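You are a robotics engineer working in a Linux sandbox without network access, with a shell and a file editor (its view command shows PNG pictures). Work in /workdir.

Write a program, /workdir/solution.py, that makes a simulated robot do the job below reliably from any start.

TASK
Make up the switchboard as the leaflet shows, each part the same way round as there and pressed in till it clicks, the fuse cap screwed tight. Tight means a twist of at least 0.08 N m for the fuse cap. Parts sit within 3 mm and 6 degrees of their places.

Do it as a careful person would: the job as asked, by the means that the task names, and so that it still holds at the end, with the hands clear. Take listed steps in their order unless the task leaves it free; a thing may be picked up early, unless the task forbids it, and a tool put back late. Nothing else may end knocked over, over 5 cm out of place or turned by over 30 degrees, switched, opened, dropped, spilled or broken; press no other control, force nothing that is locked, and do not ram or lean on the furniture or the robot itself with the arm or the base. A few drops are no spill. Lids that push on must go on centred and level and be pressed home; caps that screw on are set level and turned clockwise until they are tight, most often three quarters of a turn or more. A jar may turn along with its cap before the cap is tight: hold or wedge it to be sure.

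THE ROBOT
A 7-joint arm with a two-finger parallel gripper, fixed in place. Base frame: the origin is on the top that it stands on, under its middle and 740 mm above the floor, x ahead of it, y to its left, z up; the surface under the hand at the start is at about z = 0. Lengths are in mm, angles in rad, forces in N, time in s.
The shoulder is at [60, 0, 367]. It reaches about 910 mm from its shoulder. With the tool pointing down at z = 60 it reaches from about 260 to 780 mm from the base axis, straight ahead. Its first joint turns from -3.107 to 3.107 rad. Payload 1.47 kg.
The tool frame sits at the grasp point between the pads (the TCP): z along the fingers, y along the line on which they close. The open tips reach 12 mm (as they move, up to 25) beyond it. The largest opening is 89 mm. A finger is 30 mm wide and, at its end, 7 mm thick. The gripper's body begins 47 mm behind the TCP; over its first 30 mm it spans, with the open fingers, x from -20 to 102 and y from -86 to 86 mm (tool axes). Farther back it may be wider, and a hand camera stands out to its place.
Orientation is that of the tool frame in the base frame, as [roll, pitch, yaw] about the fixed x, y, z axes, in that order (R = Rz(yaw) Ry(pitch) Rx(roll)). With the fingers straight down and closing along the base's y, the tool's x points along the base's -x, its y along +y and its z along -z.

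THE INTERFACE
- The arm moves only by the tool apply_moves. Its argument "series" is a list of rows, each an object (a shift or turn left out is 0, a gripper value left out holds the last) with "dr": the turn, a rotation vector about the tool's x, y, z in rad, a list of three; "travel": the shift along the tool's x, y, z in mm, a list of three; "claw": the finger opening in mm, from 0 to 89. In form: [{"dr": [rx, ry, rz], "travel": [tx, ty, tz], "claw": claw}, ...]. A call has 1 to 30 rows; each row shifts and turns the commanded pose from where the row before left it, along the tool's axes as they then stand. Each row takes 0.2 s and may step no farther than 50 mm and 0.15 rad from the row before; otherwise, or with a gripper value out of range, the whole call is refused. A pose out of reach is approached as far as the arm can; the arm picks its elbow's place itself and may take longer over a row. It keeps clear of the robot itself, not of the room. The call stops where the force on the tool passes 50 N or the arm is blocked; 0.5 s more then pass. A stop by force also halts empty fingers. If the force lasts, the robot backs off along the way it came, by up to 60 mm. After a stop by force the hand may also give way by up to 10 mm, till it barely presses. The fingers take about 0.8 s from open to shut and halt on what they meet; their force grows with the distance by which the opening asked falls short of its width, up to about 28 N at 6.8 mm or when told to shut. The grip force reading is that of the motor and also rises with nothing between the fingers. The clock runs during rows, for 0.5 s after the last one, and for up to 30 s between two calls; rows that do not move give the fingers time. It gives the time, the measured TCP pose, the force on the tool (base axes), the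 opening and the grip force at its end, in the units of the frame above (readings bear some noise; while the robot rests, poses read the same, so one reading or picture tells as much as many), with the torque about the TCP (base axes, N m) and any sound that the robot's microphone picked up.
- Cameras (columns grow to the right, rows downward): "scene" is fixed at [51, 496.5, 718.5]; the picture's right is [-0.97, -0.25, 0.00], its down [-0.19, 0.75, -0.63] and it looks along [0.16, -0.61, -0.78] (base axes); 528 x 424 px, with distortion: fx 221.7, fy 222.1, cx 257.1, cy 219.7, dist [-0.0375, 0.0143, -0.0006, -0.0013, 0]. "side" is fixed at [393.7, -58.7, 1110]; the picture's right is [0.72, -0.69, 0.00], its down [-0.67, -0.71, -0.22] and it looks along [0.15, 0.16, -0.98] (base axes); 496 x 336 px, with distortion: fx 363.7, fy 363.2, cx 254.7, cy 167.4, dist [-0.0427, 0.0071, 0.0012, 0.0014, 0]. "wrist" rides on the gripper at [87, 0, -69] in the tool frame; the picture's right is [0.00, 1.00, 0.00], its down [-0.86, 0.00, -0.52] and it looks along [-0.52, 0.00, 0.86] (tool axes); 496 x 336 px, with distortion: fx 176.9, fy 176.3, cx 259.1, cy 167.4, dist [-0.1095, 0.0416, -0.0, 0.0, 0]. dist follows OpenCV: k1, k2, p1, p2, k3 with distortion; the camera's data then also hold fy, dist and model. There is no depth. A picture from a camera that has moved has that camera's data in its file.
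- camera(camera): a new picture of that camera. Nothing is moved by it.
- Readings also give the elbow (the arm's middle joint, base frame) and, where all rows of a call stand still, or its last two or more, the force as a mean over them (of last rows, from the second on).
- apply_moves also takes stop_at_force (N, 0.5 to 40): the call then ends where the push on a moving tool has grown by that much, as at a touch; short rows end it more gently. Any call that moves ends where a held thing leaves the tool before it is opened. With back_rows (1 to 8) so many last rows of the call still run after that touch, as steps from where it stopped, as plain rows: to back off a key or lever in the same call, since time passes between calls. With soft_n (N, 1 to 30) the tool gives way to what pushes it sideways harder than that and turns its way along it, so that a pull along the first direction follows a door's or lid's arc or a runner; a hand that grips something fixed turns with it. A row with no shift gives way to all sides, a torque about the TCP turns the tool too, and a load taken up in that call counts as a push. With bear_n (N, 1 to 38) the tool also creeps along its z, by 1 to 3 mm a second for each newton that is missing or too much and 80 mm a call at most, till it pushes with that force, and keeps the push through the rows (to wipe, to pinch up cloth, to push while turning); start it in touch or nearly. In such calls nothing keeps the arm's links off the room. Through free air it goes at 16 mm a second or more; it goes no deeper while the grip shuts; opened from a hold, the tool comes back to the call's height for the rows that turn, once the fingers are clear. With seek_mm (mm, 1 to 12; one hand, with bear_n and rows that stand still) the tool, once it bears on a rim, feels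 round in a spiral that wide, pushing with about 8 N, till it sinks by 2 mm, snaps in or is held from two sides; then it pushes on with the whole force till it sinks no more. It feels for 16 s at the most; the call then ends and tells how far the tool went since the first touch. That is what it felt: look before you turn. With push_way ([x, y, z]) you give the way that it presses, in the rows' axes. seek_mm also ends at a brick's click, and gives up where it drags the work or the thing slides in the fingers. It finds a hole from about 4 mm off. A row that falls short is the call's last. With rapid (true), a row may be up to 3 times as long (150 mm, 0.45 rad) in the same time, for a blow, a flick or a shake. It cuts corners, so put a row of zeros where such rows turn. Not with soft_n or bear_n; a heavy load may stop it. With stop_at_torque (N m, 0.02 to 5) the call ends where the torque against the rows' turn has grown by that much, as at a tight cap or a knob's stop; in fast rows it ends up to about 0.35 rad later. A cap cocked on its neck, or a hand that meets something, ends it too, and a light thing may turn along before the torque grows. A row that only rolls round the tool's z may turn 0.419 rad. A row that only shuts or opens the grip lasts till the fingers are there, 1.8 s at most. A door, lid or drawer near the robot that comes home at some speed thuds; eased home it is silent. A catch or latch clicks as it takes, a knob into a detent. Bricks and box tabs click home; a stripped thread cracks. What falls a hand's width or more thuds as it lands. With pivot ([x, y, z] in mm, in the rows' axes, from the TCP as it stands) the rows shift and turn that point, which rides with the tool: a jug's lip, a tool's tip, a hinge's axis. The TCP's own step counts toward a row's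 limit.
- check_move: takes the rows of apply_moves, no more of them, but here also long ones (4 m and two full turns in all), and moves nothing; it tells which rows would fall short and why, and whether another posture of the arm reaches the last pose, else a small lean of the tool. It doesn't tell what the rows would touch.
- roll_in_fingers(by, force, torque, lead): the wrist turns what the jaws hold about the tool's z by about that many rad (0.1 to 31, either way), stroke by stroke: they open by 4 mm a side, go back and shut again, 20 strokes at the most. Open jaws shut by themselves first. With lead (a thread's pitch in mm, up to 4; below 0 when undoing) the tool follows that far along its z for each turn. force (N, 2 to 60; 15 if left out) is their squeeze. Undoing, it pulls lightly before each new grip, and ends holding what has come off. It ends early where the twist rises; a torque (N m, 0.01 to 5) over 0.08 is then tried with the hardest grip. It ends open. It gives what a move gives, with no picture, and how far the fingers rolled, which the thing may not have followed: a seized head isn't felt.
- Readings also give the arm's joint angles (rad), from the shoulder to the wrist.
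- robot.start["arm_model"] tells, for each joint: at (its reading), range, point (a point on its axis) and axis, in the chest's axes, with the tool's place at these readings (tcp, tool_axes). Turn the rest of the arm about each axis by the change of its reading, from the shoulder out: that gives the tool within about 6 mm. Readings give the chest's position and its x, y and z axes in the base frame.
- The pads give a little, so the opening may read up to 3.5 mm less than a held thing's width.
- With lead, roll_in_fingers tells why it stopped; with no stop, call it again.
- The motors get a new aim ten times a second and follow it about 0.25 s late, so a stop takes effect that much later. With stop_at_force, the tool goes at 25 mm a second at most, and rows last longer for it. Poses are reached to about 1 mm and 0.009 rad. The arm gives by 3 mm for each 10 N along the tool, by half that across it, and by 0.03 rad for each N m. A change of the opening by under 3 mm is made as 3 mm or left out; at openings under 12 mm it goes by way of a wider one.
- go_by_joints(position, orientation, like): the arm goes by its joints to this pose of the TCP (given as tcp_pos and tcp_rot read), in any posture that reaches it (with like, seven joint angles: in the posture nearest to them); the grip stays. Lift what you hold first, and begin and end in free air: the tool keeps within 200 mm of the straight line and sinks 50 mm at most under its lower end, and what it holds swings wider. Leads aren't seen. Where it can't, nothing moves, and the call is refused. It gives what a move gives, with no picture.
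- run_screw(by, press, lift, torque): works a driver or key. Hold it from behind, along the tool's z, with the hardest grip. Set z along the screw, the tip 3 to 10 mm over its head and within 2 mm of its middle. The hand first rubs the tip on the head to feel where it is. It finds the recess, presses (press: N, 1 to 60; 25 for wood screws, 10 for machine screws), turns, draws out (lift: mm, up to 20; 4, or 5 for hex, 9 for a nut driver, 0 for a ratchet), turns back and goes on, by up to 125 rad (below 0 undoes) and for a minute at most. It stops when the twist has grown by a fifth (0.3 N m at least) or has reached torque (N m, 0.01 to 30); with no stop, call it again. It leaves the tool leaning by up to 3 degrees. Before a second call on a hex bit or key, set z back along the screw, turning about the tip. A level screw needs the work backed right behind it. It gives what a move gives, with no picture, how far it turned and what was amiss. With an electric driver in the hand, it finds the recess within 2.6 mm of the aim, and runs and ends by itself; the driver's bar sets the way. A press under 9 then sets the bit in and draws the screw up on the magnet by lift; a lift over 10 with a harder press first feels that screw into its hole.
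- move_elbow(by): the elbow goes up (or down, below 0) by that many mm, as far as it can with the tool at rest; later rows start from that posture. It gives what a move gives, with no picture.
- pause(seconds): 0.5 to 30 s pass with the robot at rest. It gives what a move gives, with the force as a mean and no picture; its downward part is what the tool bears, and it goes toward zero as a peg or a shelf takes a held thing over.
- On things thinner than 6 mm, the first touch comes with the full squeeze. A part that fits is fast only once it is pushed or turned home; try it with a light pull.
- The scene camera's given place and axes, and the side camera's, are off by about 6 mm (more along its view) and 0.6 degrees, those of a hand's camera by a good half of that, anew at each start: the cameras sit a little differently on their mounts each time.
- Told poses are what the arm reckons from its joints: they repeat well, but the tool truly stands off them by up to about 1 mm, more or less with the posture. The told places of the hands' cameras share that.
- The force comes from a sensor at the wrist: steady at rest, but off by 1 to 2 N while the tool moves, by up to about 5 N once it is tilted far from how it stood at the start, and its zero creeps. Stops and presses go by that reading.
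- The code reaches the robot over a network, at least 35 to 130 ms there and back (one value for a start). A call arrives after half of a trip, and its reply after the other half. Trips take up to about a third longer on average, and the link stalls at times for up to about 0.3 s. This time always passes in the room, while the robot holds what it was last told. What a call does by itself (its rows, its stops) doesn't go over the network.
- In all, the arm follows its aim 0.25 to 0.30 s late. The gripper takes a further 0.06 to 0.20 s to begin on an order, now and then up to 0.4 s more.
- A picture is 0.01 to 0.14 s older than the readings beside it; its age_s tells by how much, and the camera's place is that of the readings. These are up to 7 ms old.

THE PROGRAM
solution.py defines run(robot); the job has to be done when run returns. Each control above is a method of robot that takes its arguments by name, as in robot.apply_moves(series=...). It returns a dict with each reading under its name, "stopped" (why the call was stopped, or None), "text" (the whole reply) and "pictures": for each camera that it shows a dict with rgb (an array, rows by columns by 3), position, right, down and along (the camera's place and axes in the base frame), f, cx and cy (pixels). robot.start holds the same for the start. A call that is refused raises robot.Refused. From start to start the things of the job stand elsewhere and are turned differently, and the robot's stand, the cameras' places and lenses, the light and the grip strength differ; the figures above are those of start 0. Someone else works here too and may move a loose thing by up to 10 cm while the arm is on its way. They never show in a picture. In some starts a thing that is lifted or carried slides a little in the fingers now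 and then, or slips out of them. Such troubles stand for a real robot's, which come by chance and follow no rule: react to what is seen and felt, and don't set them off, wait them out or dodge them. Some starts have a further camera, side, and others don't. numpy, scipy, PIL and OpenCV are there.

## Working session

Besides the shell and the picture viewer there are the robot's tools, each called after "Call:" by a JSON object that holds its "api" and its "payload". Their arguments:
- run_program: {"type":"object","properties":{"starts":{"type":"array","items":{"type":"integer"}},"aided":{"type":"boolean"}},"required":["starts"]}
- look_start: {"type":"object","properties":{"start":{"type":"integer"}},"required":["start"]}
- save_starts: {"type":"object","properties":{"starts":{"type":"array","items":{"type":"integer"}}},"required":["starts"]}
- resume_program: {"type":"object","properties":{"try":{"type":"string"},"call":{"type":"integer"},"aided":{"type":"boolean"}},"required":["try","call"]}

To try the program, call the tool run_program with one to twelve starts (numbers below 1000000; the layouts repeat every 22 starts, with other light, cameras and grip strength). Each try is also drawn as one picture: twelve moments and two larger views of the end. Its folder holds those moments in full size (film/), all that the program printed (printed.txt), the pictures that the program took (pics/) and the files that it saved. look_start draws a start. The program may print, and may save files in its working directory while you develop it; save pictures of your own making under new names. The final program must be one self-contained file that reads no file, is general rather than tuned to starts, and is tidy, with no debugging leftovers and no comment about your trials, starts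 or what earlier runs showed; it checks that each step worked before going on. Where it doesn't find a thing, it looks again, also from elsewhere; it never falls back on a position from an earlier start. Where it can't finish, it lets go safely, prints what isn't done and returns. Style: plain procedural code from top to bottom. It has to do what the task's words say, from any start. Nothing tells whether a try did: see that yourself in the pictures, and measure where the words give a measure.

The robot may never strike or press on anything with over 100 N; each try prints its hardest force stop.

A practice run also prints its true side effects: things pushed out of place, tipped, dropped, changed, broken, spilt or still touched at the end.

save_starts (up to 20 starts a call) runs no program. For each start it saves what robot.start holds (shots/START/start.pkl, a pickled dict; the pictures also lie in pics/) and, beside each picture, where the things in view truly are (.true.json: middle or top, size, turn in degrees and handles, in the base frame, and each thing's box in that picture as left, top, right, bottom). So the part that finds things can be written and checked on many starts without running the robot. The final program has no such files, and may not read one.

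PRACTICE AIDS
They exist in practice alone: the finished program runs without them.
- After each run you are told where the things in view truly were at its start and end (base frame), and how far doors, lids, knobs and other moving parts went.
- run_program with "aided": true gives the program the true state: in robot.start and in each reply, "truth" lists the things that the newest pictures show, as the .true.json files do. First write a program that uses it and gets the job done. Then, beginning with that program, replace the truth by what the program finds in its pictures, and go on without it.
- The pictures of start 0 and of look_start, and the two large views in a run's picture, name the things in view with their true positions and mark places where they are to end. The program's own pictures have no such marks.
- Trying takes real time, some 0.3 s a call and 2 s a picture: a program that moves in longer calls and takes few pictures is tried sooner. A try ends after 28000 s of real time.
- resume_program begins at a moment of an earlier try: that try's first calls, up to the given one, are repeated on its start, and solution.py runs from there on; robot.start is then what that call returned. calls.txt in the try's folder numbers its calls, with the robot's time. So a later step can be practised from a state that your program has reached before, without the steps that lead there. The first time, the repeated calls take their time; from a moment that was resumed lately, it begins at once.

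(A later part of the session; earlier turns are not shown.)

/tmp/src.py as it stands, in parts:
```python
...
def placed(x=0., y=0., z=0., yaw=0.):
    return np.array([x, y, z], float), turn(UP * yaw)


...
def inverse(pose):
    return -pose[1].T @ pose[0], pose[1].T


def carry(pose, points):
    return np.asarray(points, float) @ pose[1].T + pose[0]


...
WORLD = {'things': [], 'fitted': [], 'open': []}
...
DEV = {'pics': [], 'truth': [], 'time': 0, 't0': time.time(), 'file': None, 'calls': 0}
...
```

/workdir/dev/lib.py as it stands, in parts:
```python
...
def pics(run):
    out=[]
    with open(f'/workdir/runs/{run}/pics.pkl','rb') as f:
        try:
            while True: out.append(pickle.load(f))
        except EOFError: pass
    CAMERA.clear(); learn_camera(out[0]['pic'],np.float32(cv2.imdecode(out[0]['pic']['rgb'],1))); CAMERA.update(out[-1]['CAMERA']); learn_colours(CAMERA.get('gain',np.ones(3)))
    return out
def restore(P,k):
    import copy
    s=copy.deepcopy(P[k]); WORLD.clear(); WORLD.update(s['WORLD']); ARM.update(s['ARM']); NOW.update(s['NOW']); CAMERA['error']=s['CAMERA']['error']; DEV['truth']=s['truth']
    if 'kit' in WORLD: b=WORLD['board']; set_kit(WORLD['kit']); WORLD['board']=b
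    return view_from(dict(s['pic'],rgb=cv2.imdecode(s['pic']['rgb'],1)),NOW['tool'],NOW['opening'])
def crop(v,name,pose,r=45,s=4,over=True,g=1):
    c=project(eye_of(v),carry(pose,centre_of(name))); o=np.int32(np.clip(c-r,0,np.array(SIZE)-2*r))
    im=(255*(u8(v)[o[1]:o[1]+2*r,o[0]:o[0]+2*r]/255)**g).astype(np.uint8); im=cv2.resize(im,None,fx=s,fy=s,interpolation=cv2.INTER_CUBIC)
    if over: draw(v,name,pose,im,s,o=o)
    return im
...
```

```bash
cd /workdir; cat dev/p3_colour.py; cat dev/lib.py; cat /tmp/lg.sh /tmp/odd.sh
```

```text
# ---------------------------------------------------------------- matching by colour

BINS = 48


def learn_colours(gain):
    """Tabulates how well each pixel colour suits each stuff, for a camera with these gains."""
    axis = (np.arange(BINS, dtype=np.float32) + .5) * 16 / BINS
    cube = np.array(np.meshgrid(axis, axis, axis, indexing='ij')).reshape(3, -1)
    slack, table = (.2 + .016 * cube.mean(0)) ** 2, []
    for name, shades in SHADES:
        grey, squares = shades.mean(1)[:, None], []
        for vividness in (.87, 1, 1.13) if name in ('mat', 'wood') else (.55, .7, .85, 1, 1.12, 1.24):
            line = np.sqrt(np.clip((grey + vividness * (shades - grey)) * gain, 0, 255)).astype(np.float32)
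            for a, b in zip(line, line[1:]):
                off, way = cube - a[:, None], b - a
                share = np.clip(way @ off / (way @ way + 1e-6), 0, 1)
                squares.append(((off - way[:, None] * share) ** 2).sum(0))
        length = np.linalg.norm(np.diff(np.sqrt(shades), axis=0), axis=1).sum()
        table.append(-2.5 * np.log1p(np.min(squares, axis=0) / slack / 3) - .5 * np.log(length + 1))
    CAMERA['suits'], CAMERA['gain'] = np.array(table, np.float32), gain


def colour_codes(view):
    level = (np.sqrt(np.clip(view['rgb'], 0, 255)) * BINS / 16).astype(np.int32)
    return (level[..., 0] * BINS + level[..., 1]) * BINS + level[..., 2]


def explain(view, known):
    """Notes for each pixel how well the known things or the bare table explain it, and how far it sees."""
    suits, code = CAMERA['suits'], colour_codes(view)
    near, faces, stuffs, owners = trace(eye_of(view), known + view['hand'])
    names = np.array([name for name, _ in known + view['hand']] + ['table'])[owners]
    usual = np.maximum(suits[[STUFF['mat'], STUFF['wood']]].max(0), suits[[STUFF['mat'] + 2, STUFF['wood'] + 2]].max(0) - 1)[code]
    for stuff in set(stuffs) - {STUFF[name] + k for name in ('mat', 'wood') for k in range(3)}:
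        there = cv2.dilate(np.uint8(stuffs == stuff)[faces], np.ones((5, 5))) > 0
        shaded = stuff + (stuff == STUFF['cream'] and len(WORLD['fitted']) > 2)
        usual[there] = np.maximum(usual[there], suits[stuff:shaded + 1, code[there]].max(0))
    blind = cv2.dilate(np.uint8(np.isin(names, ('leaflet', 'stand')))[faces], np.ones((7, 7))) > 0
    usual[blind] = suits.max(0)[code[blind]]
    view.update(code=code, usual=usual, range=view['inside'] * (5 + 1 / np.maximum(cv2.dilate(near, np.ones((3, 3))), 1e-4)))


def lookup(view, points):
    """The pixels at which points show, as flat indices, and whether they are in sight."""
    eye = eye_of(view)
    local = (points - eye[0].astype(np.float32)) @ eye[1].astype(np.float32)
    scale = np.float32(CAMERA['f']) / np.maximum(local[..., 2], 5)
    u, v = (np.clip(local[..., k] * scale + (SIZE[k] / 2 + .5), 0, SIZE[k] - 1).astype(np.int32) for k in (0, 1))
    index = v * SIZE[0] + u
    return index, (local[..., 2] > 5) & (local[..., 2] < view['range'].take(index))


def likeness(model, positions, rotations, views):
    """For many poses of a model: by how much it explains the views better than what is known, in mm2."""
    rotations = rotations.transpose(0, 2, 1).astype(np.float32)
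    points, normals = model[:, :3] @ rotations + positions[:, None].astype(np.float32), model[:, 3:6] @ rotations
    rows = (model[:, 7].astype(np.int32) + slant_of(normals[..., 2])) * BINS ** 3
    total = 0
    for view in views:
        sight = eye_of(view)[0].astype(np.float32) - points
        facing = np.einsum('ijk,ijk->ij', sight, normals).clip(0) / np.sqrt(np.einsum('ijk,ijk->ij', sight, sight))
        index, seen = lookup(view, points)
        gain = CAMERA['suits'].take(rows + view['code'].take(index)) - view['usual'].take(index)
        total = total + (gain.clip(-2.5, 2.5) * facing * seen) @ model[:, 6]
    return total / len(views)


def climb(score, state, spread_by, rounds, count=100):
    """Cross-entropy search for the state with the highest score."""
    state, spread_by = np.array(state, float), np.array(spread_by, float)
    for _ in range(rounds):
        tries = state + RANDOM.normal(size=(count, len(state))) * spread_by
        tries[0] = state
        best = tries[np.argsort(-score(tries))[:count // 8]]
        state, spread_by = best.mean(0), .7 * best.std(0) + .3 * spread_by
    return score(state[None])[0], state


# ---------------------------------------------------------------- matching by drawing

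def blur(image, width):
    return cv2.GaussianBlur(image, (0, 0), width).reshape(image.shape)


def compare(view, name, pose):
    """Draws a part, each face in the shade that suits the view best.

    Returns the fine detail of the picture there, what the drawing leaves of it, and how the drawing changes with the pose.
    """
    eye, fine = eye_of(view), 3
    spots = project(eye, carry(pose, corners_in(name)))
    left, top, right, bottom = window = np.r_[spots.min(0) - 5, spots.max(0) + 6].clip(0, SIZE * 2).astype(int)
    if min(right - left, bottom - top) < 8:
        return np.zeros(0), np.zeros(0), np.zeros((6, 0))
    near, faces, stuffs, _ = trace(eye, [(name, pose)], window, fine)
    picture, (v, u) = view['rgb'][top:bottom, left:right], np.mgrid[top:bottom, left:right]
    cells = np.arange(u.size).reshape(u.shape).repeat(fine, 0).repeat(fine, 1)
    cover = np.bincount((cells * len(stuffs) + faces).ravel(), minlength=u.size * len(stuffs))
    cover = blur(np.float32(cover / fine ** 2).reshape(*u.shape, -1), .62)
    depth = 1 / np.maximum(cv2.dilate(near, np.ones((13, 13)))[1::fine, 1::fine], 1e-4)
    bare = np.float32(cover[..., :1] > .97)
    behind = blur(picture * bare, 1.2) / (blur(bare, 1.2) + 1e-9)
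    used = (bare[..., 0] == 0) & (depth < view['range'][top:bottom, left:right].clip(0, 2000))
    shares, rest = cover[used][:, 1:], (picture - cover[..., :1] * behind)[used]
    nominal = np.array([np.mean(shades[:3], 0) for _, shades in SHADES])[stuffs[1:]] * CAMERA['gain']
    shades = np.linalg.solve(shares.T @ shares + .2 * np.eye(len(nominal)), shares.T @ rest + .2 * nominal)
    drawing = np.float32(cover[..., :1] * behind + cover[..., 1:] @ shades)
    x, y = (u - SIZE[0] / 2) / CAMERA['f'], (v - SIZE[1] / 2) / CAMERA['f']
    arm = np.dstack([x, y, 1 + 0 * x]) * depth[..., None] @ eye[1].T + eye[0] - carry(pose, centre_of(name))
    arm *= used[..., None]
    slope_v, slope_u = (np.gradient(drawing, axis=k) - cover[..., :1] * np.gradient(behind, axis=k) for k in (0, 1))
    pull = np.stack([slope_u, slope_v, -slope_u * x[..., None] - slope_v * y[..., None]], -1) @ eye[1].T
    pull *= (-CAMERA['f'] / depth)[..., None, None]
    slopes = np.concatenate([pull, np.cross(arm[:, :, None], pull) / 20], -1).reshape(*u.shape, 18)
    stack, mask = np.float32(np.dstack([picture, picture - drawing, slopes])), np.float32(used[..., None])
    detail = (stack - blur(stack * mask, 2.5) / (blur(mask, 2.5) + 1e-9))[used]
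    return detail[:, :3].ravel(), detail[:, 3:6].ravel(), detail[:, 6:].reshape(-1, 6).T


def align(views, name, pose, play, axes=np.eye(3), rounds=7):
    """Moves a part till its drawing matches the views. Returns the pose and the share of detail that it explains.

    play tells how far it may shift and turn (in 0.05 rad) along and about the axes.
    """
    frame_of = np.kron(np.eye(2), axes)
    springs, moved, centre = frame_of @ np.diag(1 / np.square(play)) @ frame_of.T, np.zeros(6), centre_of(name)
    for _ in range(rounds):
        detail, miss, slopes = (np.concatenate(parts, -1) for parts in zip(*[compare(view, name, pose) for view in views]))
        if len(miss) < 90:
            return pose, 0.
        scale = 4 + 2 * np.median(abs(miss))
        weighted = slopes / (scale ** 2 + miss ** 2 / 4) / 10
        step = np.linalg.solve(weighted @ slopes.T + springs, weighted @ miss - springs @ moved)
        step *= min(1.2, 1.5 / abs(step).max())
        rotation = turn(step[3:] / 20) @ pose[1]
        pose, moved = (carry(pose, centre) + step[:3] - rotation @ centre, rotation), moved + step
        if abs(step).max() < .04:
            break
    return pose, 1 - (abs(miss) ** 1.5).sum() / (abs(detail) ** 1.5).sum()
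import glob,pickle,sys,time,os
sys.path[:0]=['/workdir/v','/workdir']
sys.path.append('/workdir/dev'); from build import source; open('/tmp/src.py','w').write(source(False)); exec(compile(source(False),'/tmp/src.py','exec')); DEV['file']=sys.stdout
from m import sheet
def load(i):
    f=sorted(glob.glob(f'/workdir/runs/01[56]_start{i}/pics.pkl'))[0]; D=pickle.load(open(f,'rb'))
    CAMERA.clear(); CAMERA.update(error=np.zeros(6))
    D['views']=[view_from(p['pic'],(np.array(p['tcp_pos']),Rotation.from_euler('xyz',p['tcp_rot']).as_matrix()),p['opening']) for p in D['pics']]
    T={}
    for L in [D['start']['truth']]+[p['truth'] for p in D['pics']]:
        for t in L:
            if not any(k[0]==t['name'] and np.linalg.norm(np.array(k[1])-t['centre'])<8 for k in T): T[t['name'],tuple(t['centre'])]=t
    D['truth']=list(T.values()); return D
STARTS=[0,1,3,5,6,8,9,10,11,12,13,18,20,21]
def draw(view,name,pose,im,s=1,col=(0,255,255),o=(0,0)):
    eye=eye_of(view)
    for pc in SHAPES[name]:
        u=((project(eye,carry(pose,corners_of(pc)))-o+.5)*s-.5); n=len(u)//2
        for q in (u[:n],u[n:]): cv2.polylines(im,[np.round(q*16).astype(np.int32)],True,col,1,cv2.LINE_AA,4)
def u8(v): return v['rgb'].clip(0,255).astype(np.uint8)
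NAMES={'indicator lamp':'lamp','socket module':'socket','charger module':'charger','grey grid':'grid','gold face plate':'face plate','cartridge fuse':'fuse'}
def true_things(D):
    out=[]
    for t in D['truth']:
        out.append((NAMES.get(t['name'],t['name']),placed(*t['centre'][:2],t['foot_top_z'][0],np.radians(t['yaw'])),t))
    return out

def pics(run):
    out=[]
    with open(f'/workdir/runs/{run}/pics.pkl','rb') as f:
        try:
            while True: out.append(pickle.load(f))
        except EOFError: pass
    CAMERA.clear(); learn_camera(out[0]['pic'],np.float32(cv2.imdecode(out[0]['pic']['rgb'],1))); CAMERA.update(out[-1]['CAMERA']); learn_colours(CAMERA.get('gain',np.ones(3)))
    return out
def restore(P,k):
    import copy
    s=copy.deepcopy(P[k]); WORLD.clear(); WORLD.update(s['WORLD']); ARM.update(s['ARM']); NOW.update(s['NOW']); CAMERA['error']=s['CAMERA']['error']; DEV['truth']=s['truth']
    if 'kit' in WORLD: b=WORLD['board']; set_kit(WORLD['kit']); WORLD['board']=b
    return view_from(dict(s['pic'],rgb=cv2.imdecode(s['pic']['rgb'],1)),NOW['tool'],NOW['opening'])
def crop(v,name,pose,r=45,s=4,over=True,g=1):
    c=project(eye_of(v),carry(pose,centre_of(name))); o=np.int32(np.clip(c-r,0,np.array(SIZE)-2*r))
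    im=(255*(u8(v)[o[1]:o[1]+2*r,o[0]:o[0]+2*r]/255)**g).astype(np.uint8); im=cv2.resize(im,None,fx=s,fy=s,interpolation=cv2.INTER_CUBIC)
    if over: draw(v,name,pose,im,s,o=o)
    return im
def near(name): return min(named(name),key=lambda t:np.linalg.norm(t['pose'][0]-NOW['tool'][0]))
for d in "$@"; do echo "#### $d"; sed -E 's/(~[-0-9.]+\/[-0-9,]+ ){2,}((~[-0-9.]+\/[-0-9,]+ ){2})/… \2/; s/stopped in row [0-9]+: the force on the tool changed.*got/touch/; s/fly [0-9] [0-3] //g' $d/log.txt | grep -v '^$' | cut -c1-${W:-330}; done
for d in "$@"; do echo "## $d $(grep -c '^take' $d/log.txt) takes $(tail -1 $d/log.txt) $(grep '^camera' $d/log.txt | sed 's/.*\] \[/[/')"; W=300 bash /tmp/lg.sh $d | awk '/^== /{s=$2} {print s": "$0}' | grep -E 'LOST|SLID|hunt|gone|closer|NO PLAN|refused|stop:|heard|grasp False|moved ([4-9]|[1-9][0-9]+)\.|out of reach|\{\}|drag|probe.*probe|thumb lift ([2-9]|1[0-9.])|play [27]|kit match -?[0-4]?[0-9]\.' | grep -v 'torque asked' | cut -c1-${C:-200}; awk '/^grasp True/{d=$(NF-2)-$NF; if(d>3||d<-3)print "   width",$0}' $d/log.txt; done
```

```bash
cd /workdir; cp -r dev /tmp/dev_bak9; ls runs | tail -14; W=260 bash /tmp/lg.sh runs/033_start80 | head -90
```

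```text
031_start76
032_start68
033_start75
033_start77
033_start78
033_start79
033_start80
033_start81
033_start82
033_start83
033_start84
033_start85
033_start86
033_start87
#### runs/033_start80
#0 kit match 72.32811
#1 #2 #3 box share 1.0 [ 4.98070664e+02 -1.24630805e+02  7.25042500e-06] -0.7893406772512592
#4 #5 #6 #7 #8 #9 #10 #11 grid scatter 0 share 0.91
face plate scatter 0 share 0.93
camera [ 2.54 -0.38  2.09  0.2   0.31 -0.25] [0.89 0.88 0.91] 19
grid -255,127 t0 | face plate 255,127 t0 | fuse 0,150 t0 | charger 52,-148 t0 | socket -170,-73 t0 | fan regulator -247,-72 t0 | socket 217,-111 t0 | fuse holder 165,5 t0 | power switch -218,5 t0 | light switch 218,5 t0 | lamp -271,5 t0 | light switch -165,5 t
== 0 neutral bar t=38.9 real 159
take neutral bar fit cost 0.2 lean 0 open 22
#12 inspect neutral bar {'neutral bar': 1.4, 'earth bar': 1.18}
    moved 0.6 0.2° t0 true neutral bar e[-0.1  0.3] yaw -180 tilt 0 foot 12
grasp True [ 0.8 -0.4  0.3] 11.9 of 12.0
#13 grip 0.68 0.69  [ 0.4 -0.4 -1. ] [-0.  1.  0.] board 1.00 [ 0. -0.] -0.02 floor -1.5 probe 2.1 True … ~3.3/-7,1,24 ~3.2/-8,2,28 no click
floor -1.5 probe 3.0 True … ~3.3/-8,1,22 ~3.3/-8,1,26 no click
floor -1.5 probe 2.2 True … ~3.4/-6,2,24 ~3.3/-6,1,27 no click
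floor -1.5 probe 2.1 True … ~3.3/-6,2,23 ~3.2/-8,2,28 no click
floor -1.5 probe 2.2 True … ~3.5/-6,0,23 ~3.5/-7,1,28 no click
#14 grip 0.52 0.53  [-0.  -0.1 -1.6] [ 0. -1.  0.] set down [-0.3 -0.4  0.1] touch
#15 inspect neutral bar {'neutral bar': 1.38, 'earth bar': 1.17}
    moved 0.5 0.5° t0 true neutral bar e[-1.   0.1] yaw 180 tilt 0 foot 12
take neutral bar fit cost 0.1 lean 0 open 40
#16 inspect neutral bar {'neutral bar': 1.48}
    moved 0.2 0.0° t0 true neutral bar e[-0.8  0.1] yaw 180 tilt 0 foot 12
grasp True [-0.5 -0.2 -0.2] 11.9 of 12.0
#17 grip 0.65 0.66  [-0.1  0.6 -1.1] [0. 0. 0.] board 1.00 [-0.3 -0.1] -0.01 floor -1.5 probe 2.7 True … ~3.7/-5,2,22 ~3.6/-7,1,28 no click
floor -1.5 probe 2.6 True … ~3.8/-5,2,19 ~3.7/-7,2,24 no click
floor -1.5 probe 2.9 True … ~4.0/-6,2,24 ~3.9/-7,1,28 no click
floor -1.5 probe 2.7 True … ~3.6/-5,2,23 ~3.5/-7,2,28 no click
floor -1.5 probe 2.7 True … ~3.8/-6,1,23 ~3.7/-7,1,28 no click
#18 grip 0.52 0.52  [-0.2  0.6 -1.8] [ 0. -1.  0.] set down [ 0.4  0.3 -0.1] touch
#19 inspect neutral bar {'neutral bar': 1.43, 'earth bar': 1.18}
    moved 0.6 0.0° t0 true neutral bar e[0.2 0.3] yaw 180 tilt 0 foot 12
take neutral bar fit cost 0.1 lean 0 open 40
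#20 inspect neutral bar {'neutral bar': 1.48}
    moved 0.1 0.0° t0 true neutral bar e[0.3 0.2] yaw 180 tilt 0 foot 12
grasp True [-0.6  0.1 -0.2] 11.9 of 12.0
#21 grip 0.69 0.68  [ 0.6  0.4 -1.5] [ 0.  0. -0.] board 1.00 [-0.3 -0.1] -0.02 floor -1.5 probe 2.9 True … ~4.0/-6,1,24 ~3.9/-7,1,28 no click
floor -1.5 probe 2.9 True … ~3.8/-7,0,23 ~3.7/-7,1,28 no click
floor -1.5 probe 3.5 True … ~3.9/-4,2,19 ~3.8/-6,2,24 no click
floor -1.5 probe 2.7 True … ~3.8/-6,2,24 ~3.8/-8,3,29 no click
floor -1.5 probe 2.7 True … ~3.8/-6,1,23 ~3.7/-6,1,28 no click
#22 grip 0.56 0.55  [-0.1  0.6 -1.4] [ 0. -0.  0.] set down [-0.4 -0.1  0. ] touch
#23 inspect neutral bar {'neutral bar': 1.38}
    moved 0.7 0.1° t0 true neutral bar e[-0.9  0.1] yaw 180 tilt 0 foot 12
take neutral bar fit cost 0.1 lean 0 open 40
#24 inspect neutral bar {'neutral bar': 1.53, 'earth bar': 1.3}
    moved 0.2 0.1° t0 true neutral bar e[-0.7  0.1] yaw 180 tilt 0 foot 12
grasp True [ 0.6 -0.8 -0.8] 11.9 of 12.0
#25 grip 0.67 0.71  [0.1 0.  1.7] [0. 1. 0.] board 1.00 [-0.2 -0.3] -0.03 floor -1.5 probe 3.7 True … ~4.8/-7,1,23 ~4.5/-6,1,26 click
[heard: pop] thumb 2.2 … ~4.8/-5,2,18 ~3.7/-5,1,20 click
thumb lift 0.7
#26      true neutral bar e[-1.  0.] yaw 180 tilt 0 foot 16
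== 1 earth bar t=355.2 real 685
take earth bar fit cost 0.3 lean 0 open 18
#27 inspect earth bar {}
missed earth bar
#28 #29 #30 #31 #32 inspect earth bar {'earth bar': 1.52}
    moved 0.4 0.1° t0 true earth bar e[0.7 0.3] yaw -180 tilt 0 foot 12
take earth bar stage 0 cost 0.6 lean 0 open 70
#33 inspect earth bar {'earth bar': 1.43}
    moved 0.5 0.0° t0 true earth bar e[0.7 0.4] yaw -180 tilt 0 foot 12
grasp False [ 1.1 -1.3  6.9] 69.5 of 60.0
#34 #35 inspect earth bar {'earth bar': 1.52}
    moved 0.5 0.1° t0 true earth bar e[0.5 0.3] yaw -180 tilt 0 foot 12
take earth bar stage 0 cost 0.6 lean 0 open 70
#36 inspect earth bar {'earth bar': 1.5}
    moved 0.6 0.2° t0 true earth bar e[0.5 0.2] yaw -180 tilt 0 foot 12
grasp False [ 1.4 -0.1  6.4] 69.8 of 60.0
#37 #38 inspect earth bar {'earth bar': 1.57}
    moved 0.7 0.1° t0 true earth bar e[0.6 0.2] yaw -180 tilt 0 foot 12
take earth bar stage 0 cost 2.3 lean 9 open 70
#39 inspect earth bar {'earth bar': 1.56}
    moved 0.6 0.1° t0 true earth bar e[0.6 0.4] yaw -180 tilt 0 foot 12
grasp True [ 0.4 -0.2  1.2] 0.0 of 60.0
#40 #41 inspect earth bar {}
missed earth bar
#42 #43 #44 closer [99. 87. 19.]
#45 #46 closer [140.  30.  19.]
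#47 #48 closer [127. -13.  24.]
#49 #50 #51 #52 #53 closer [98. 86. 20.]
#54 #55 closer [126. -14.  26.]
#56 #57 closer [136.  35.  20.]
#58 #59 hunt earth bar
#60 #61 #62 #63 #64 #65 #66 #67 #68 closer [127.  72.  20.]
#69 #70 closer [98. 87. 19.]
#71 #72 closer [-570.  -23.    7.]
#73 fly 0 -0 #74 closer [-587.   75.    7.]
#75 #76 #77 #78 #79 #80 #81 #82 #83 #84 #85 closer [124.  72.  19.]
#86 #87 closer [97. 89. 19.]
#88 #89 closer [127. -14.  24.]
```

```bash
cd /workdir; cat dev/c6.py; for s in 78 86; do W=260 bash /tmp/lg.sh runs/033_start$s | awk '/^== 2/{exit} {print}' | tail -22; done
```

```text
from lib import *
from PIL import Image
ims=[]
for run,k,name in (('033_start77',12,'neutral bar'),('033_start83',12,'neutral bar'),('033_start83',77,'earth bar'),('033_start75',63,'earth bar'),('033_start84',20,'neutral bar'),('033_start80',27,'earth bar'),('033_start86',93,'charger'),('033_start82',169,'power switch')):
    P=pics(run); v=restore(P,k); th=near(name); explain(v,known(th)); H=height_map(known(th))
    p,s=polish(name,[v],H,th['pose'])
    print(run,'share %.2f'%s,'like %.2f'%(likeness_at(name,p,[v])/SIZES[name]),'like0 %.2f'%(likeness_at(name,th['pose'],[v])/SIZES[name]),apart(p,th['pose']),[(n,round(m)) for m,_,n in guesses(sorted(set(WORLD['open'])-{*FRAMES,'fuse'}),[v],H,middle_of(th))[:3]],SIZES[name],NOW['opening'])
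    ims.append(crop(v,name,th['pose'],50,4,over=False)); ims.append(crop(v,name,p,50,4))
Image.fromarray(np.vstack([np.hstack(ims[k:k+4]) for k in (0,4,8,12)])).save('/tmp/a.png')
grasp True [ 0.3 -0.2 -0.7] 12.0 of 12.0
#21 grip 0.56 0.55  [ 0.8  0.  -1.6] [-0.  1. -0.] board 1.00 [-0.  -0.2] -0.05 floor -1.5 probe 2.5 True … ~3.4/-6,4,23 ~3.4/-7,5,26 no click
floor -1.5 probe 2.1 True … ~3.2/-7,4,23 ~3.2/-7,5,27 no click
floor -1.5 probe 2.1 True … ~3.2/-7,4,24 ~3.2/-7,5,28 no click
floor -1.5 probe 2.0 True … ~3.2/-6,4,22 ~3.1/-6,4,26 no click
floor -1.5 probe 4.0 True … ~3.7/-4,3,22 ~3.6/-4,4,27 no click
#22 grip 0.30 0.34  [ 1.6  0.2 -2.5] [ 0.  4. -0.] set down [ 0.8 -0.1  0.3] touch
#23 inspect neutral bar {}
missed neutral bar
#24 #25 #26 take neutral bar fit cost 0.1 lean 0 open 40
#27 inspect neutral bar {'neutral bar': 1.18}
    moved 1.5 0.2° t0 true neutral bar e[ 0.2 -0.6] yaw -0 tilt 0 foot 0
grasp True [0.4 0.3 0.8] 12.0 of 12.0
#28 grip 0.48 0.48  [ 1.4  0.2 -2.8] [0. 2. 0.] board 1.00 [0.  0.1] -0.07 floor -1.5 probe 1.1 True … ~2.1/-5,4,22 ~1.9/-9,4,26 click
#29      true neutral bar e[-0.3 -1.4] yaw 0 tilt 0 foot 16
== 1 earth bar t=316.2 real 605
take earth bar fit cost 0.0 lean 0 open 29
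#30 inspect earth bar {'earth bar': 1.17}
    moved 1.1 0.3° t0 true earth bar e[-1.1 -0.6] yaw 1 tilt 0 foot 12
grasp True [ 0.9 -0.9  0.6] 12.0 of 12.0
#31 grip 0.18 0.54  [ 1.3 -0.9 -2.3] [ 0.  2. -0.] board 1.00 [-0.3  1.1] -0.08 floor -1.5 probe 2.1 True … ~2.5/-5,4,19 ~1.9/-6,5,24 [heard: pop] click
#32      true earth bar e[-0.6  0.6] yaw 0 tilt 0 foot 17
grasp True [-0.3 -1.1 -0.5] 12.2 of 12.0
#27 grip -0.13 0.15  [-1.9  1.5  0.2] [ 0. -3.  1.] set down [0.1 0.3 0.9] touch
#28 inspect earth bar {'earth bar': 1.15}
    moved 1.9 0.3° t0 true earth bar e[-1.  -1.5] yaw 179 tilt 0 foot 12
take earth bar fit cost -0.0 lean 0 open 40
#29 inspect earth bar {'earth bar': 1.36}
    moved 0.6 0.3° t0 true earth bar e[-1.6 -1.7] yaw 180 tilt 0 foot 12
grasp True [ 0.  -0.4  0. ] 12.2 of 12.0
#30 grip 0.73 0.73  [ 0.2  0.5 -0.2] [0. 0. 0.] board 1.00 [-0.8 -0.3] 0.13 floor -1.5 probe 1.2 True … ~2.3/-6,2,23 ~2.2/-5,2,25 no click
floor -1.5 probe 2.5 True … ~2.5/-5,0,23 ~2.4/-7,1,28 no click
floor -1.5 probe 1.2 True … ~2.3/-6,2,24 ~2.2/-7,2,28 no click
floor -1.5 probe 1.3 True … ~2.4/-6,2,24 ~2.3/-6,2,28 no click
floor -1.5 probe 3.9 True … ~2.7/-4,1,20 ~2.7/-4,1,24 no click
#31 grip 0.40 0.51  [ 0.1  0.7 -1.6] [0. 1. 0.] set down [0.3 0.6 0.4] touch
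#32 inspect earth bar {'earth bar': 1.16}
    moved 1.0 0.1° t0 true earth bar e[-1.2 -1.9] yaw -180 tilt 0 foot 12
take earth bar fit cost -0.0 lean 0 open 40
#33 inspect earth bar {'earth bar': 1.33}
    moved 0.2 0.6° t0 true earth bar e[-1.1 -1.6] yaw 180 tilt 0 foot 12
grasp True [-0.   0.2  0.4] 12.2 of 12.0
#34 grip 0.72 0.71  [-0.9  0.6 -0.3] [ 0.  0. -0.] board 1.00 [-0.8 -0.8] -0.03 floor -1.5 probe 1.5 True … ~2.4/-5,2,18 ~1.8/-6,2,22 click
[heard: pop] #35      true earth bar e[-2.6 -1. ] yaw 0 tilt 0 foot 17
```

```bash
cd /workdir; for b in 025 026 027 028 029 030 033; do n=$(ls -d runs/${b}_* 2>/dev/null | wc -l); echo "$b runs $n  barinspects $(cat runs/${b}_*/log.txt 2>/dev/null | grep -cE 'inspect (earth|neutral) bar') empty $(cat runs/${b}_*/log.txt 2>/dev/null | grep -cE 'inspect (earth|neutral) bar \{\}') other-empty $(cat runs/${b}_*/log.txt 2>/dev/null| grep -E 'inspect .* \{\}' | grep -vc bar)"; done; for d in runs/033_*; do echo $d $(grep -cE 'inspect (earth|neutral) bar \{\}' $d/log.txt) $(grep '^camera' $d/log.txt); done; diff /tmp/dev_bak8/p3_colour.py dev/p3_colour.py; diff /tmp/dev_bak8/p8_look.py dev/p8_look.py; diff /tmp/dev_bak8/p2_camera.py dev/p2_camera.py;  diff /tmp/dev_bak8/p1_models.py dev/p1_models.py
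```

```text
025 runs 12  barinspects 34 empty 1 other-empty 12
026 runs 1  barinspects 0 empty 0 other-empty 2
027 runs 1  barinspects 0 empty 0 other-empty 0
028 runs 1  barinspects 0 empty 0 other-empty 0
029 runs 1  barinspects 0 empty 0 other-empty 0
030 runs 12  barinspects 85 empty 37 other-empty 5
033 runs 12  barinspects 399 empty 68 other-empty 5
runs/033_start75 9 camera [ 1.29 5.61 1.41 -0.73 -0.21 0.25] [0.96 0.95 0.99] 19
runs/033_start77 20 camera [ 2.21 4.43 4.48 -0.13 0.26 -0.04] [0.91 0.89 0.89] 19
runs/033_start78 2 camera [ 4.45 0.7 4.71 -0.84 0.41 -0.93] [0.95 0.96 1.02] 19
runs/033_start79 0 camera [ 3.63 5.08 -3.26 -1.44 -0.34 -0.36] [1.06 1. 1.04] 19
runs/033_start80 2 camera [ 2.54 -0.38 2.09 0.2 0.31 -0.25] [0.89 0.88 0.91] 19
runs/033_start81 0 camera [ 1.99 -0.52 -4.07 0.08 0.04 -0.34] [0.86 0.83 0.84] 19
runs/033_start82 2 camera [ 0.01 -0.16 4.62 0.38 0.21 0.37] [0.91 0.88 0.86] 19
runs/033_start83 25 camera [-1.66 5.89 1.26 0.31 0.05 0.38] [0.99 0.95 0.88] 19
runs/033_start84 8 camera [-0.02 3.92 0.17 0.68 -0.08 -0.01] [0.97 0.94 0.92] 19
runs/033_start85 0 camera [-2.74 0.55 -3.74 -0.57 1.12 0.24] [0.9 0.86 0.84] 19
runs/033_start86 0 camera [ 0.92 -3.48 0.9 0.79 0.27 -0.35] [1.09 1.04 1. ] 19
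runs/033_start87 0 camera [-0.05 2.93 1.2 0.07 0.3 -0.18] [1. 0.98 0.97] 19
8a9,19
> def measure_box(rough, views):
>     """Measures the box, and how the camera sits on its mount, from many first guesses. Returns the best share and pose."""
>     fits = []
>     for x, y in itertools.product(range(-16, 17, 8), repeat=2):
>         CAMERA['error'] = np.zeros(6)
>         (kit,), share = fit_edges(views, [(edges_of('box'), chain(rough, placed(x, y)), 1)], (8, 6, 4, 2), LEVEL, True)
>         fits.append((share, kit, CAMERA['error']))
>     share, kit, CAMERA['error'] = max(fits, key=lambda fit: fit[0])
>     return share, kit
> 
> 
22c33
<             (kit,), share = fit_edges(views, [(edges_of('box'), sharpen_kit(kit, wide + views), 1)], (8, 6, 4, 2), LEVEL, True)
---
>             share, kit = measure_box(sharpen_kit(kit, wide + views), views)
24c35
<             if share > .5:
---
>             if share > .85:
116c127
<             rummage(name, best_views(views, target + UP * 50, 3), target, False)
---
>             rummage(name, best_views(views, target + UP * 50, 3), placed(*target), False)
```

```bash
cd /workdir; export OMP_NUM_THREADS=1 OPENBLAS_NUM_THREADS=1; cd dev; python3 c6.py 2>&1 | tail -10; cat p1_models.py
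```

```text
033_start77 share 0.46 like 0.06 like0 0.02 (np.float64(1.0705680438533576), np.float64(0.006441682950792263)) [('fuse cap', 180), ('neutral bar', 85), ('earth bar', -94)] 936.0 39.6
033_start83 share 0.48 like 0.31 like0 0.20 (np.float64(1.6688126813289843), np.float64(0.0029925448323119114)) [('neutral bar', 277), ('earth bar', 95), ('earth bar', -107)] 936.0 39.9
033_start83 share 0.45 like 0.32 like0 0.33 (np.float64(1.0470055101585258), np.float64(0.0001147517734037019)) [('earth bar', 346), ('earth bar', -69), ('earth bar', -111)] 936.0 39.9
033_start75 share 0.54 like 0.26 like0 0.26 (np.float64(0.3104984738735826), np.float64(0.0056725737168842605)) [('earth bar', 342), ('fuse cap', 80), ('earth bar', 75)] 936.0 39.9
033_start84 share 0.69 like -0.30 like0 -0.25 (np.float64(0.5608344839197311), np.float64(0.005899428933411754)) [('earth bar', -134), ('earth bar', -235), ('knob', -239)] 936.0 26.0
033_start80 share -0.45 like -1.74 like0 -1.77 (np.float64(10.656987166133746), np.float64(0.07393940089958063)) [('earth bar', -27), ('earth bar', -65), ('earth bar', -65)] 936.0 18.0
033_start86 share 0.79 like -0.39 like0 -0.44 (np.float64(1.0234117961997453), np.float64(0.004765163784105372)) [('charger', 4212), ('charger', 3462), ('charger', 3427)] 2720.25 61.4
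033_start82 share -0.70 like -2.61 like0 -2.62 (np.float64(0.6286624825761351), np.float64(3.0469467310067446)) [('fuse cap', -670), ('knob', -718), ('fuse cap', -804)] 1345.5 61.6

# ---------------------------------------------------------------- what the things look like

# For each stuff: its shades on faces that look up, and on upright faces, in a neutral light.
DARK = [(10, 8, 6), (23, 19, 15), (38, 35, 31)]
COLOURS = {
    'white': ([(140, 136, 124), (214, 211, 198), (290, 285, 265)], [(45, 40, 32), (86, 79, 67), (160, 152, 135)]),
    'black': ([(25, 25, 24), (95, 95, 92)], DARK),
    'slate': ([(38, 38, 38), (61, 61, 62), (150, 150, 155)], DARK),
    'grey': ([(75, 75, 75), (150, 150, 150)], [(28, 26, 24), (75, 72, 68)]),
    'steel': ([(70, 70, 70), (132, 130, 124), (270, 265, 245)], [(30, 24, 20), (52, 42, 36), (130, 122, 108)]),
    'mark': ([(25, 22, 18), (130, 122, 110)], [(10, 8, 6), (70, 65, 58)]),
    'red': ([(130, 35, 32), (181, 50, 46), (230, 65, 60), (250, 190, 180)], [(45, 14, 12), (140, 40, 35)]),
    'orange': ([(190, 95, 35), (250, 135, 50), (260, 215, 170)], [(90, 42, 16), (200, 100, 38)]),
    'yellow': ([(165, 138, 45), (235, 198, 62), (255, 235, 150)], [(60, 48, 16), (175, 145, 46)]),
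    'brass': ([(70, 60, 35), (124, 106, 58), (240, 205, 120), (255, 255, 230)], [(35, 28, 15), (90, 72, 40)]),
    'blue': ([(60, 80, 150), (36, 40, 66), (80, 78, 88)], [(14, 15, 25), (30, 38, 85)]),
    'green': ([(60, 115, 62), (35, 52, 26), (95, 100, 62)], [(12, 18, 8), (32, 62, 26)]),
    'gold': ([(130, 104, 58), (166, 137, 80), (250, 220, 140)], [(45, 33, 15), (100, 78, 40)]),
    'cream': ([(110, 104, 90), (200, 193, 173), (255, 250, 230)], [(55, 50, 40), (170, 163, 143)]),
    'port': ([(60, 72, 135), (140, 155, 200)], [(25, 30, 60), (80, 90, 140)]),
    'mat': ([(48, 34, 26), (80, 58, 45), (120, 90, 74)], [(26, 18, 13), (48, 34, 26)]),
    'wood': ([(55, 43, 31), (104, 83, 61), (185, 142, 100)], [(32, 24, 17), (55, 43, 31)]),
}
STUFF = {name: 3 * k for k, name in enumerate(COLOURS)}
SHADES = [(name, np.array(shades)) for name, (top, side) in COLOURS.items() for shades in (top, side + top, side)]


def slant_of(rise):
    """Which shades suit a face whose normal rises so: 0 looks up, 1 slants, 2 is upright."""
    return np.int32(rise < .85) + (rise < .2)


def block(colour, x, y, low, high, at=(0, 0)):
    """An upright prism, given by its half sizes."""
    return colour, np.array([(x, y), (-x, y), (-x, -y), (x, -y)], float) + at, low, high


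def disc(colour, radius, low, high, at=(0, 0)):
    angles = np.linspace(0, 2 * np.pi, 20 if radius > 5 else 8, endpoint=False)
    return colour, radius * np.c_[np.cos(angles), np.sin(angles)] + at, low, high


def module(colour, half, *marks):
    return [block(colour, half, 22.5, 22, 31), block('black', half - 1.8, 20.3, 0, 22), *marks]


def switch(colour):
    rocker = [block(colour, 8.8, 5.87, 31, 34.6 + .8 * step, (0, 11.74 * step)) for step in (-1, 0, 1)]
    return module('white', 11.5, *rocker, block('mark', 4.5, 2, 35.4, 35.6, (0, 12)))


def bar(colour):
    return [block(colour, 30, 6, 0, 11), block('brass', 27, 4, 11, 17),
            *[disc('steel', 2.6, 17, 18, (x, 0)) for x in (-21, -10.5, 0, 10.5, 21)]]


def frame(colour, x, y, height, far, near, window):
    """A flat frame with a middle rib and two rows of windows, each row given by its crossbars."""
    rails = [block(colour, x, 34 - window, 0, height)]
    for side, bars in ((1, far), (-1, near)):
        rails.append(block(colour, x, (y - 34 - window) / 2, 0, height, (0, side * (y + 34 + window) / 2)))
        rails += [block(colour, (b - a) / 2, window, 0, height, ((a + b) / 2, side * 34)) for a, b in bars]
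    return rails


def crossbars(*places):
    return [(-113, -92.5), (92.5, 113), *[(x - 1.5, x + 1.5) for x in places]]


SHAPES = {
    'neutral bar': bar('blue'),
    'earth bar': bar('green'),
    'lamp': module('white', 11.5, block('orange', 6.8, 11.8, 31, 34)),
    'fuse holder': module('grey', 11.5, disc('brass', 5.8, 31, 36), disc('mark', 3.5, 36, 36.1)),
    'light switch': switch('white'),
    'bell push': switch('yellow'),
    'power switch': switch('red'),
    'fan regulator': module('white', 23.25, disc('steel', 3, 31, 40), *[
        disc('mark', 2 - k / 5, 31, 31.2, 19.2 * np.array([np.cos(k * np.pi / 4), np.sin(k * np.pi / 4)]))
        for k in range(5)]),
    'socket': module('white', 23.25, disc('mark', 4, 31, 31.2, (0, 11)),
                     *[disc('mark', 3, 31, 31.2, (x, -8.3)) for x in (-9.5, 9.5)]),
    'charger': module('slate', 23.25, *[piece for y in (-8, 8) for piece in (
        block('steel', 7.5, 3.7, 31, 31.5, (0, y)), block('port', 6, 2.2, 31.5, 31.7, (0, y)))]),
    'knob': [disc('steel', 14.8, 0, 14.4), disc('steel', 13.5, 14.4, 15), disc('mark', 3.2, -.1, 0)],
    'fuse cap': [disc('black', 9.4, 0, 18), disc('mark', 5.6, -.1, 0)],
    'fuse': [disc('white', 3, .1, 31.9), disc('steel', 3.2, 0, 7), disc('steel', 3.2, 25, 32)],
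    'grid': frame('grey', 113, 75, 13, crossbars(-70.5, -47, -23.5, 0, 23.5, 47), crossbars(-47, -23.5, 23.5, 47), 20.8),
    'face plate': frame('gold', 115, 77, 8, *[[(-115, -94.5), (94.5, 115)]] * 2, 23.25),
    'box': [block('cream', 110, 72, 12, 15), *[block('cream', 113, 1.5, 12, 57, (0, y)) for y in (-73.5, 73.5)],
            *[block('cream', 1.5, 72, 12, 57, (x, 0)) for x in (-111.5, 111.5)],
            block('blue', 32, 8, 15, 15.2, (-50, 0)), block('green', 32, 8, 15, 15.2, (50, 0))],
    'mat': [block('mat', 390, 160, 0, 12, (0, 45)), block('wood', 9.5, 9.5, 12, 26, (0, 150)),
            *[block('wood', 2.5, 50, 12, 24, (x, 127)) for x in (-358, -152, 152, 358)],
            *[block('wood', 5, 7, 12, 26, (x, 127)) for x in (-330, -180, 180, 330)],
            *[block('wood', 68, 5.5, 12, 24, (0, y)) for y in (-81.5, 81.5)],
            *[block('wood', 5.5, 45, 12, 24, (x, 0)) for x in (-119.5, 119.5)]],
    'leaflet': [block('white', 212, 4, 0, 315)],
    'stand': [block('black', 139, 173, 70, 102, (3, 37)), disc('black', 132, 0, 70),
              disc('white', 55, 102, 300, (60, 0)), disc('black', 40, 102, 900, (-85, 160))],
    'finger': [block('black', 15, 3.5, -20, 0, (0, 3.5)), block('black', 15, 5.5, -40, -20, (0, 5.5)),
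               block('black', 15, 9.5, -52, -40, (0, 9.5)), block('black', 15, 18, -72, -52, (0, 18))],
    'palm': [block('grey', 22, 50, -77, -47), block('grey', 38, 58, -170, -77), block('grey', 42, 42, -295, -170),
             block('black', 12, 30, -127, -73, (-48, 0)), block('black', 27, 6, -140, -85, (63, 0)),
             block('black', 17, 16, -105, -60, (99, 0))],
    'link': [block('white', 48, 48, -48, 48)],
    'table': [block('wood', 1500, 1500, -50, 0)],
    'walls': [block('white', 900, 50, 0, 1500, (0, 455)), block('white', 50, 900, 0, 1500, (675, 0))],
    'easel': [block('white', 215, 70, -60, 315, (0, 70))],
    'box margin': [*[block('cream', 122, 4.5, 12, 57, (0, y)) for y in (-79.5, 79.5)],
                   *[block('cream', 4.5, 75, 12, 57, (x, 0)) for x in (-117.5, 117.5)]],
}
ROUND = ('knob', 'fuse cap', 'fuse')
FRAMES = ('grid', 'face plate')
MODELS = {}


def corners_of(piece):
    _, outline, low, high = piece
    return np.vstack([np.c_[outline, np.full(len(outline), z)] for z in (low, high)])


def outward(outline):
    along = np.roll(outline, -1, 0) - outline
    return np.c_[along[:, 1], -along[:, 0]] / np.linalg.norm(along, axis=1)[:, None]


def planes_of(piece):
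    """The normals of a prism's faces, and how far out along them the faces lie."""
    if id(piece) not in MODELS:
        _, outline, low, high = piece
        sides = outward(outline)
        MODELS[id(piece)] = (np.vstack([np.c_[sides, np.zeros(len(sides))], -UP, UP]),
                             np.r_[(outline * sides).sum(1), -low, high], piece)
    return MODELS[id(piece)][:2]


def depth_in(piece, points):
    """How deep points lie in a prism; below 0 outside."""
    normals, offsets = planes_of(piece)
    return (offsets[:, None] - normals @ points.T).min(0)


def spread(length, gap):
    count = max(1, int(np.ceil(length / gap)))
    return (np.arange(count) + .5) / count


def surface(name, gap):
    """Points about gap apart on a shape's open surface: rows of position, normal, area, colour."""
    if (name, gap) not in MODELS:
        rows = []
        for piece in SHAPES[name]:
            colour, outline, low, high = piece
            code, least, size = STUFF[colour], outline.min(0), np.ptp(outline, axis=0)
            flat = np.array([[*(least + size * (u, v)), low] for u in spread(size[0], gap) for v in spread(size[1], gap)])
            area = size.prod() / len(flat)
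            for x, y, _ in flat[depth_in(piece, flat) >= 0]:
                rows += [(x, y, high, 0, 0, 1, area, code), (x, y, low, 0, 0, -1, area, code)]
            if high - low > 1:
                for a, b, normal in zip(outline, np.roll(outline, -1, 0), outward(outline)):
                    length = np.linalg.norm(b - a)
                    spots = list(itertools.product(spread(length, gap), spread(high - low, gap)))
                    rows += [(*(a + (b - a) * u), low + (high - low) * v, *normal, 0, length * (high - low) / len(spots), code)
                             for u, v in spots]
        rows = np.array(rows)
        covered = np.any([depth_in(piece, rows[:, :3] + .05 * rows[:, 3:6]) > 0 for piece in SHAPES[name]], axis=0)
        MODELS[name, gap] = rows[~covered].astype(np.float32)
    return MODELS[name, gap]


def rim(x, y, z, gap, at=(0, 0), sign=1):
    """Points along the outline of a level rectangle: rows of position and the way out of the solid."""
    _, outline, _, _ = block('', x, y, z, z, at)
    return np.array([(*(a + (b - a) * u), z, *(sign * normal), 0)
                     for a, b, normal in zip(outline, np.roll(outline, -1, 0), outward(outline))
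                     for u in .1 + .8 * spread(np.linalg.norm(b - a), gap)])


def edges_of(name):
    """The top edges by which the box or a frame is measured."""
    if name == 'box':
        return rim(113, 75, 57, 8)
    x, y, z, window = (113, 75, 13, (92.5, 20.8)) if name == 'grid' else (115, 77, 8, (94.5, 23.25))
    return np.vstack([rim(x, y, z, 8), *[rim(*window, z, 10, (0, row), -1) for row in (-34, 34)]])


def corners_in(name):
    return np.vstack([corners_of(piece) for piece in SHAPES[name]])


def same_turns(name):
    """The turns about its upright that make no difference to a part."""
    if name in ROUND:
        return np.arange(24) * np.pi / 12
    return (0, np.pi) if name in ('lamp', 'fuse holder', 'charger', 'neutral bar', 'earth bar') else (0,)


def centre_of(name):
    return UP * max(high for _, _, _, high in SHAPES[name][:2]) / 2


def fingertip(opening):
    """How far the tips reach beyond the TCP."""
    return np.sqrt(55 ** 2 - (opening - 17) ** 2 / 4) - 29.8


def fingers(tool, opening):
    return [('finger', chain(tool, placed(0, side * opening / 2, fingertip(opening), np.pi * (side < 0)))) for side in (1, -1)]
```

```bash
cd /workdir; cat dev/hooks.py | head -60; grep -rhE -o '.{60}\bpop\b.{60}' runs/033_start78/*.txt | head -3; ls runs/033_start80; grep -h heard runs/0[23]*/log.txt | grep -oE 'heard: [^]]*' | sort | uniq -c
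```

```text
import sys, pickle, time, os, copy
DEV = {'pics': [], 'truth': [], 'time': 0, 't0': time.time(), 'file': None, 'calls': 0}
TRUE_NAMES = {'indicator lamp': 'lamp', 'socket module': 'socket', 'charger module': 'charger', 'grey grid': 'grid', 'gold face plate': 'face plate', 'cartridge fuse': 'fuse'}
def log(*a, end='\n'):
    if DEV['file'] is None: DEV['file'] = open('log.txt', 'w')
    print(*a, end=end, file=DEV['file'], flush=True)
def log_reply(reply):
    DEV['time'] = reply['time']
    if reply['stopped'] and 'force on the tool changed' not in reply['stopped'] and 'it sank' not in reply['stopped']: log('[stop: %s]' % reply['stopped'][:110], end=' ')
    for l in reply['text'].split('\n'):
        if l.startswith('heard') and 'snap' not in l or 'out of reach' in l: log('[%s]' % l[:90], end=' ')
def state():
    return copy.deepcopy(dict(WORLD=WORLD, ARM=ARM, CAMERA={k: CAMERA[k] for k in ('error', 'gain', 'boost', 'black') if k in CAMERA}, NOW={k: v for k, v in NOW.items() if k != 'robot'}))
def log_picture(picture, reply):
    DEV['truth'] = reply.get('truth') or []
    DEV['pics'].append(dict(pic=dict(picture, rgb=cv2.imencode('.png', np.asarray(picture['rgb'], np.uint8))[1]), truth=DEV['truth'], **state()))
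    with open('pics.pkl', 'ab') as f: pickle.dump(DEV['pics'][-1], f)
    log('#%d' % (len(DEV['pics']) - 1), end=' ')
def log_world():
    log('camera', CAMERA['error'].round(2), CAMERA['gain'].round(2), len(WORLD['things']))
    log(' | '.join('%s %d,%d t%d' % (t['name'], *carry(inverse(WORLD['kit']), middle_of(t))[:2], np.degrees(tilt_of(t['pose']))) for t in WORLD['things']))
def log_truth(name, pose, before=None):
    c = carry(pose, centre_of(name)); out = ''
    if before is not None: out = 'moved %.1f %.1f° t%d' % (apart(pose, before)[0], np.degrees(apart(pose, before)[1]), np.degrees(tilt_of(pose)))
    if DEV['truth']:
        t = min(DEV['truth'], key=lambda t: np.linalg.norm(t['centre'] - c))
        if np.linalg.norm(t['centre'] - c) < 25:
            out += ' true %s e%s yaw %.0f tilt %d foot %.0f' % (t['name'], (WORLD['kit'][1].T @ (c - t['centre']))[:2].round(1), (np.degrees(yaw_of(pose)) - t['yaw'] + 180) % 360 - 180, t['tilt'], t['foot_top_z'][0])
    log('   ', out)
def log_fitted(name, place):
    if 'truth' in NOW['robot'].start and DEV.get('check'):
        snapshot(); log_truth(name, chain(WORLD['board'], place))
def log_step(name):
    k = len(WORLD['fitted']); pickle.dump(state(), open('step%d.pkl' % k, 'wb'))
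    log('\n== %d %s t=%.1f real %d' % (k, name, DEV['time'], time.time() - DEV['t0']))
def log_end():
    log('\nEND t=%.0f real %d' % (DEV['time'], time.time() - DEV['t0'])); print('fitted', len(WORLD['fitted']))
def resume(robot):
    if robot.start['time'] < 1: return False
    s = pickle.load(open(open('/workdir/dev/resume.txt').read().strip(), 'rb'))
    snapshot(); WORLD.update(s['WORLD']); ARM.update(s['ARM']); CAMERA.update(boost=1, black=0); CAMERA.update(s['CAMERA']); learn_colours(CAMERA['gain']); board = WORLD['board']; set_kit(WORLD['kit']); WORLD['board'] = board
    if 'missed' in s:
        NOW['missed'] = s['missed']; name, *spot = STEPS[len(WORLD['fitted'])]; NOW['clicks'] = 0
        if fell_in(name, placed(*spot)): WORLD['open'].remove(name); WORLD['fitted'].append((name, placed(*spot)))
    if 'stop' in s: del STEPS[s['stop']:]
    return True
DEV['check'] = True
calls.txt
film
film.png
log.txt
pics
pics.pkl
printed.txt
solution.py
step0.pkl
step1.pkl
      6 heard: pop
     14 heard: thud
      1 heard: thud, thud
```

```bash
cd /workdir/dev; export OMP_NUM_THREADS=1 OPENBLAS_NUM_THREADS=1; cat > c7.py <<'E'
from lib import *
from PIL import Image
P=pics('033_start80'); ims=[]
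for k in (28,30,32,33,36,39,40,41,42,45,46,69):
    v=restore(P,k); t=[t for t in DEV['truth'] if t['name']=='earth bar']
    print(k,[(np.round(x['centre']),x['yaw'],x['foot_top_z']) for x in t], [carry(inverse(WORLD['kit']),x['centre']).round() for x in t])
    pose=placed(*(t[0]['centre'][:2] if t else (638,-152)),12,np.radians(t[0]['yaw']) if t else 0)
    ims.append(crop(v,'earth bar',pose,66,3,over=False,g=.7))
Image.fromarray(np.vstack([np.hstack(ims[k:k+4]) for k in (0,4,8)])).save('/tmp/a.png')
E
python3 c7.py
```

```text
28 [(array([ 634., -120.,   21.]), -46.0, [12.0, 30.0])] [array([93., 99., 21.])]
30 [(array([ 634., -120.,   21.]), -46.0, [12.0, 30.0])] [array([93., 99., 21.])]
32 [(array([ 634., -120.,   21.]), -46.0, [12.0, 30.0])] [array([93., 99., 21.])]
33 [(array([ 634., -120.,   21.]), -46.0, [12.0, 30.0])] [array([93., 99., 21.])]
36 [(array([ 634., -120.,   21.]), -46.0, [12.0, 30.0])] [array([93., 99., 21.])]
39 [(array([ 634., -120.,   21.]), -46.0, [12.0, 30.0])] [array([93., 99., 21.])]
40 [(array([ 638., -152.,   21.]), -70.0, [12.0, 30.0])] [array([118.,  80.,  21.])]
41 [(array([ 638., -152.,   21.]), -70.0, [12.0, 30.0])] [array([118.,  80.,  21.])]
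42 [(array([ 638., -152.,   21.]), -70.0, [12.0, 30.0])] [array([118.,  80.,  21.])]
45 [(array([ 638., -152.,   21.]), -70.0, [12.0, 30.0])] [array([118.,  80.,  21.])]
46 [(array([ 638., -152.,   21.]), -70.0, [12.0, 30.0])] [array([118.,  80.,  21.])]
69 [(array([ 638., -152.,   21.]), -70.0, [12.0, 30.0])] [array([118.,  80.,  21.])]
```

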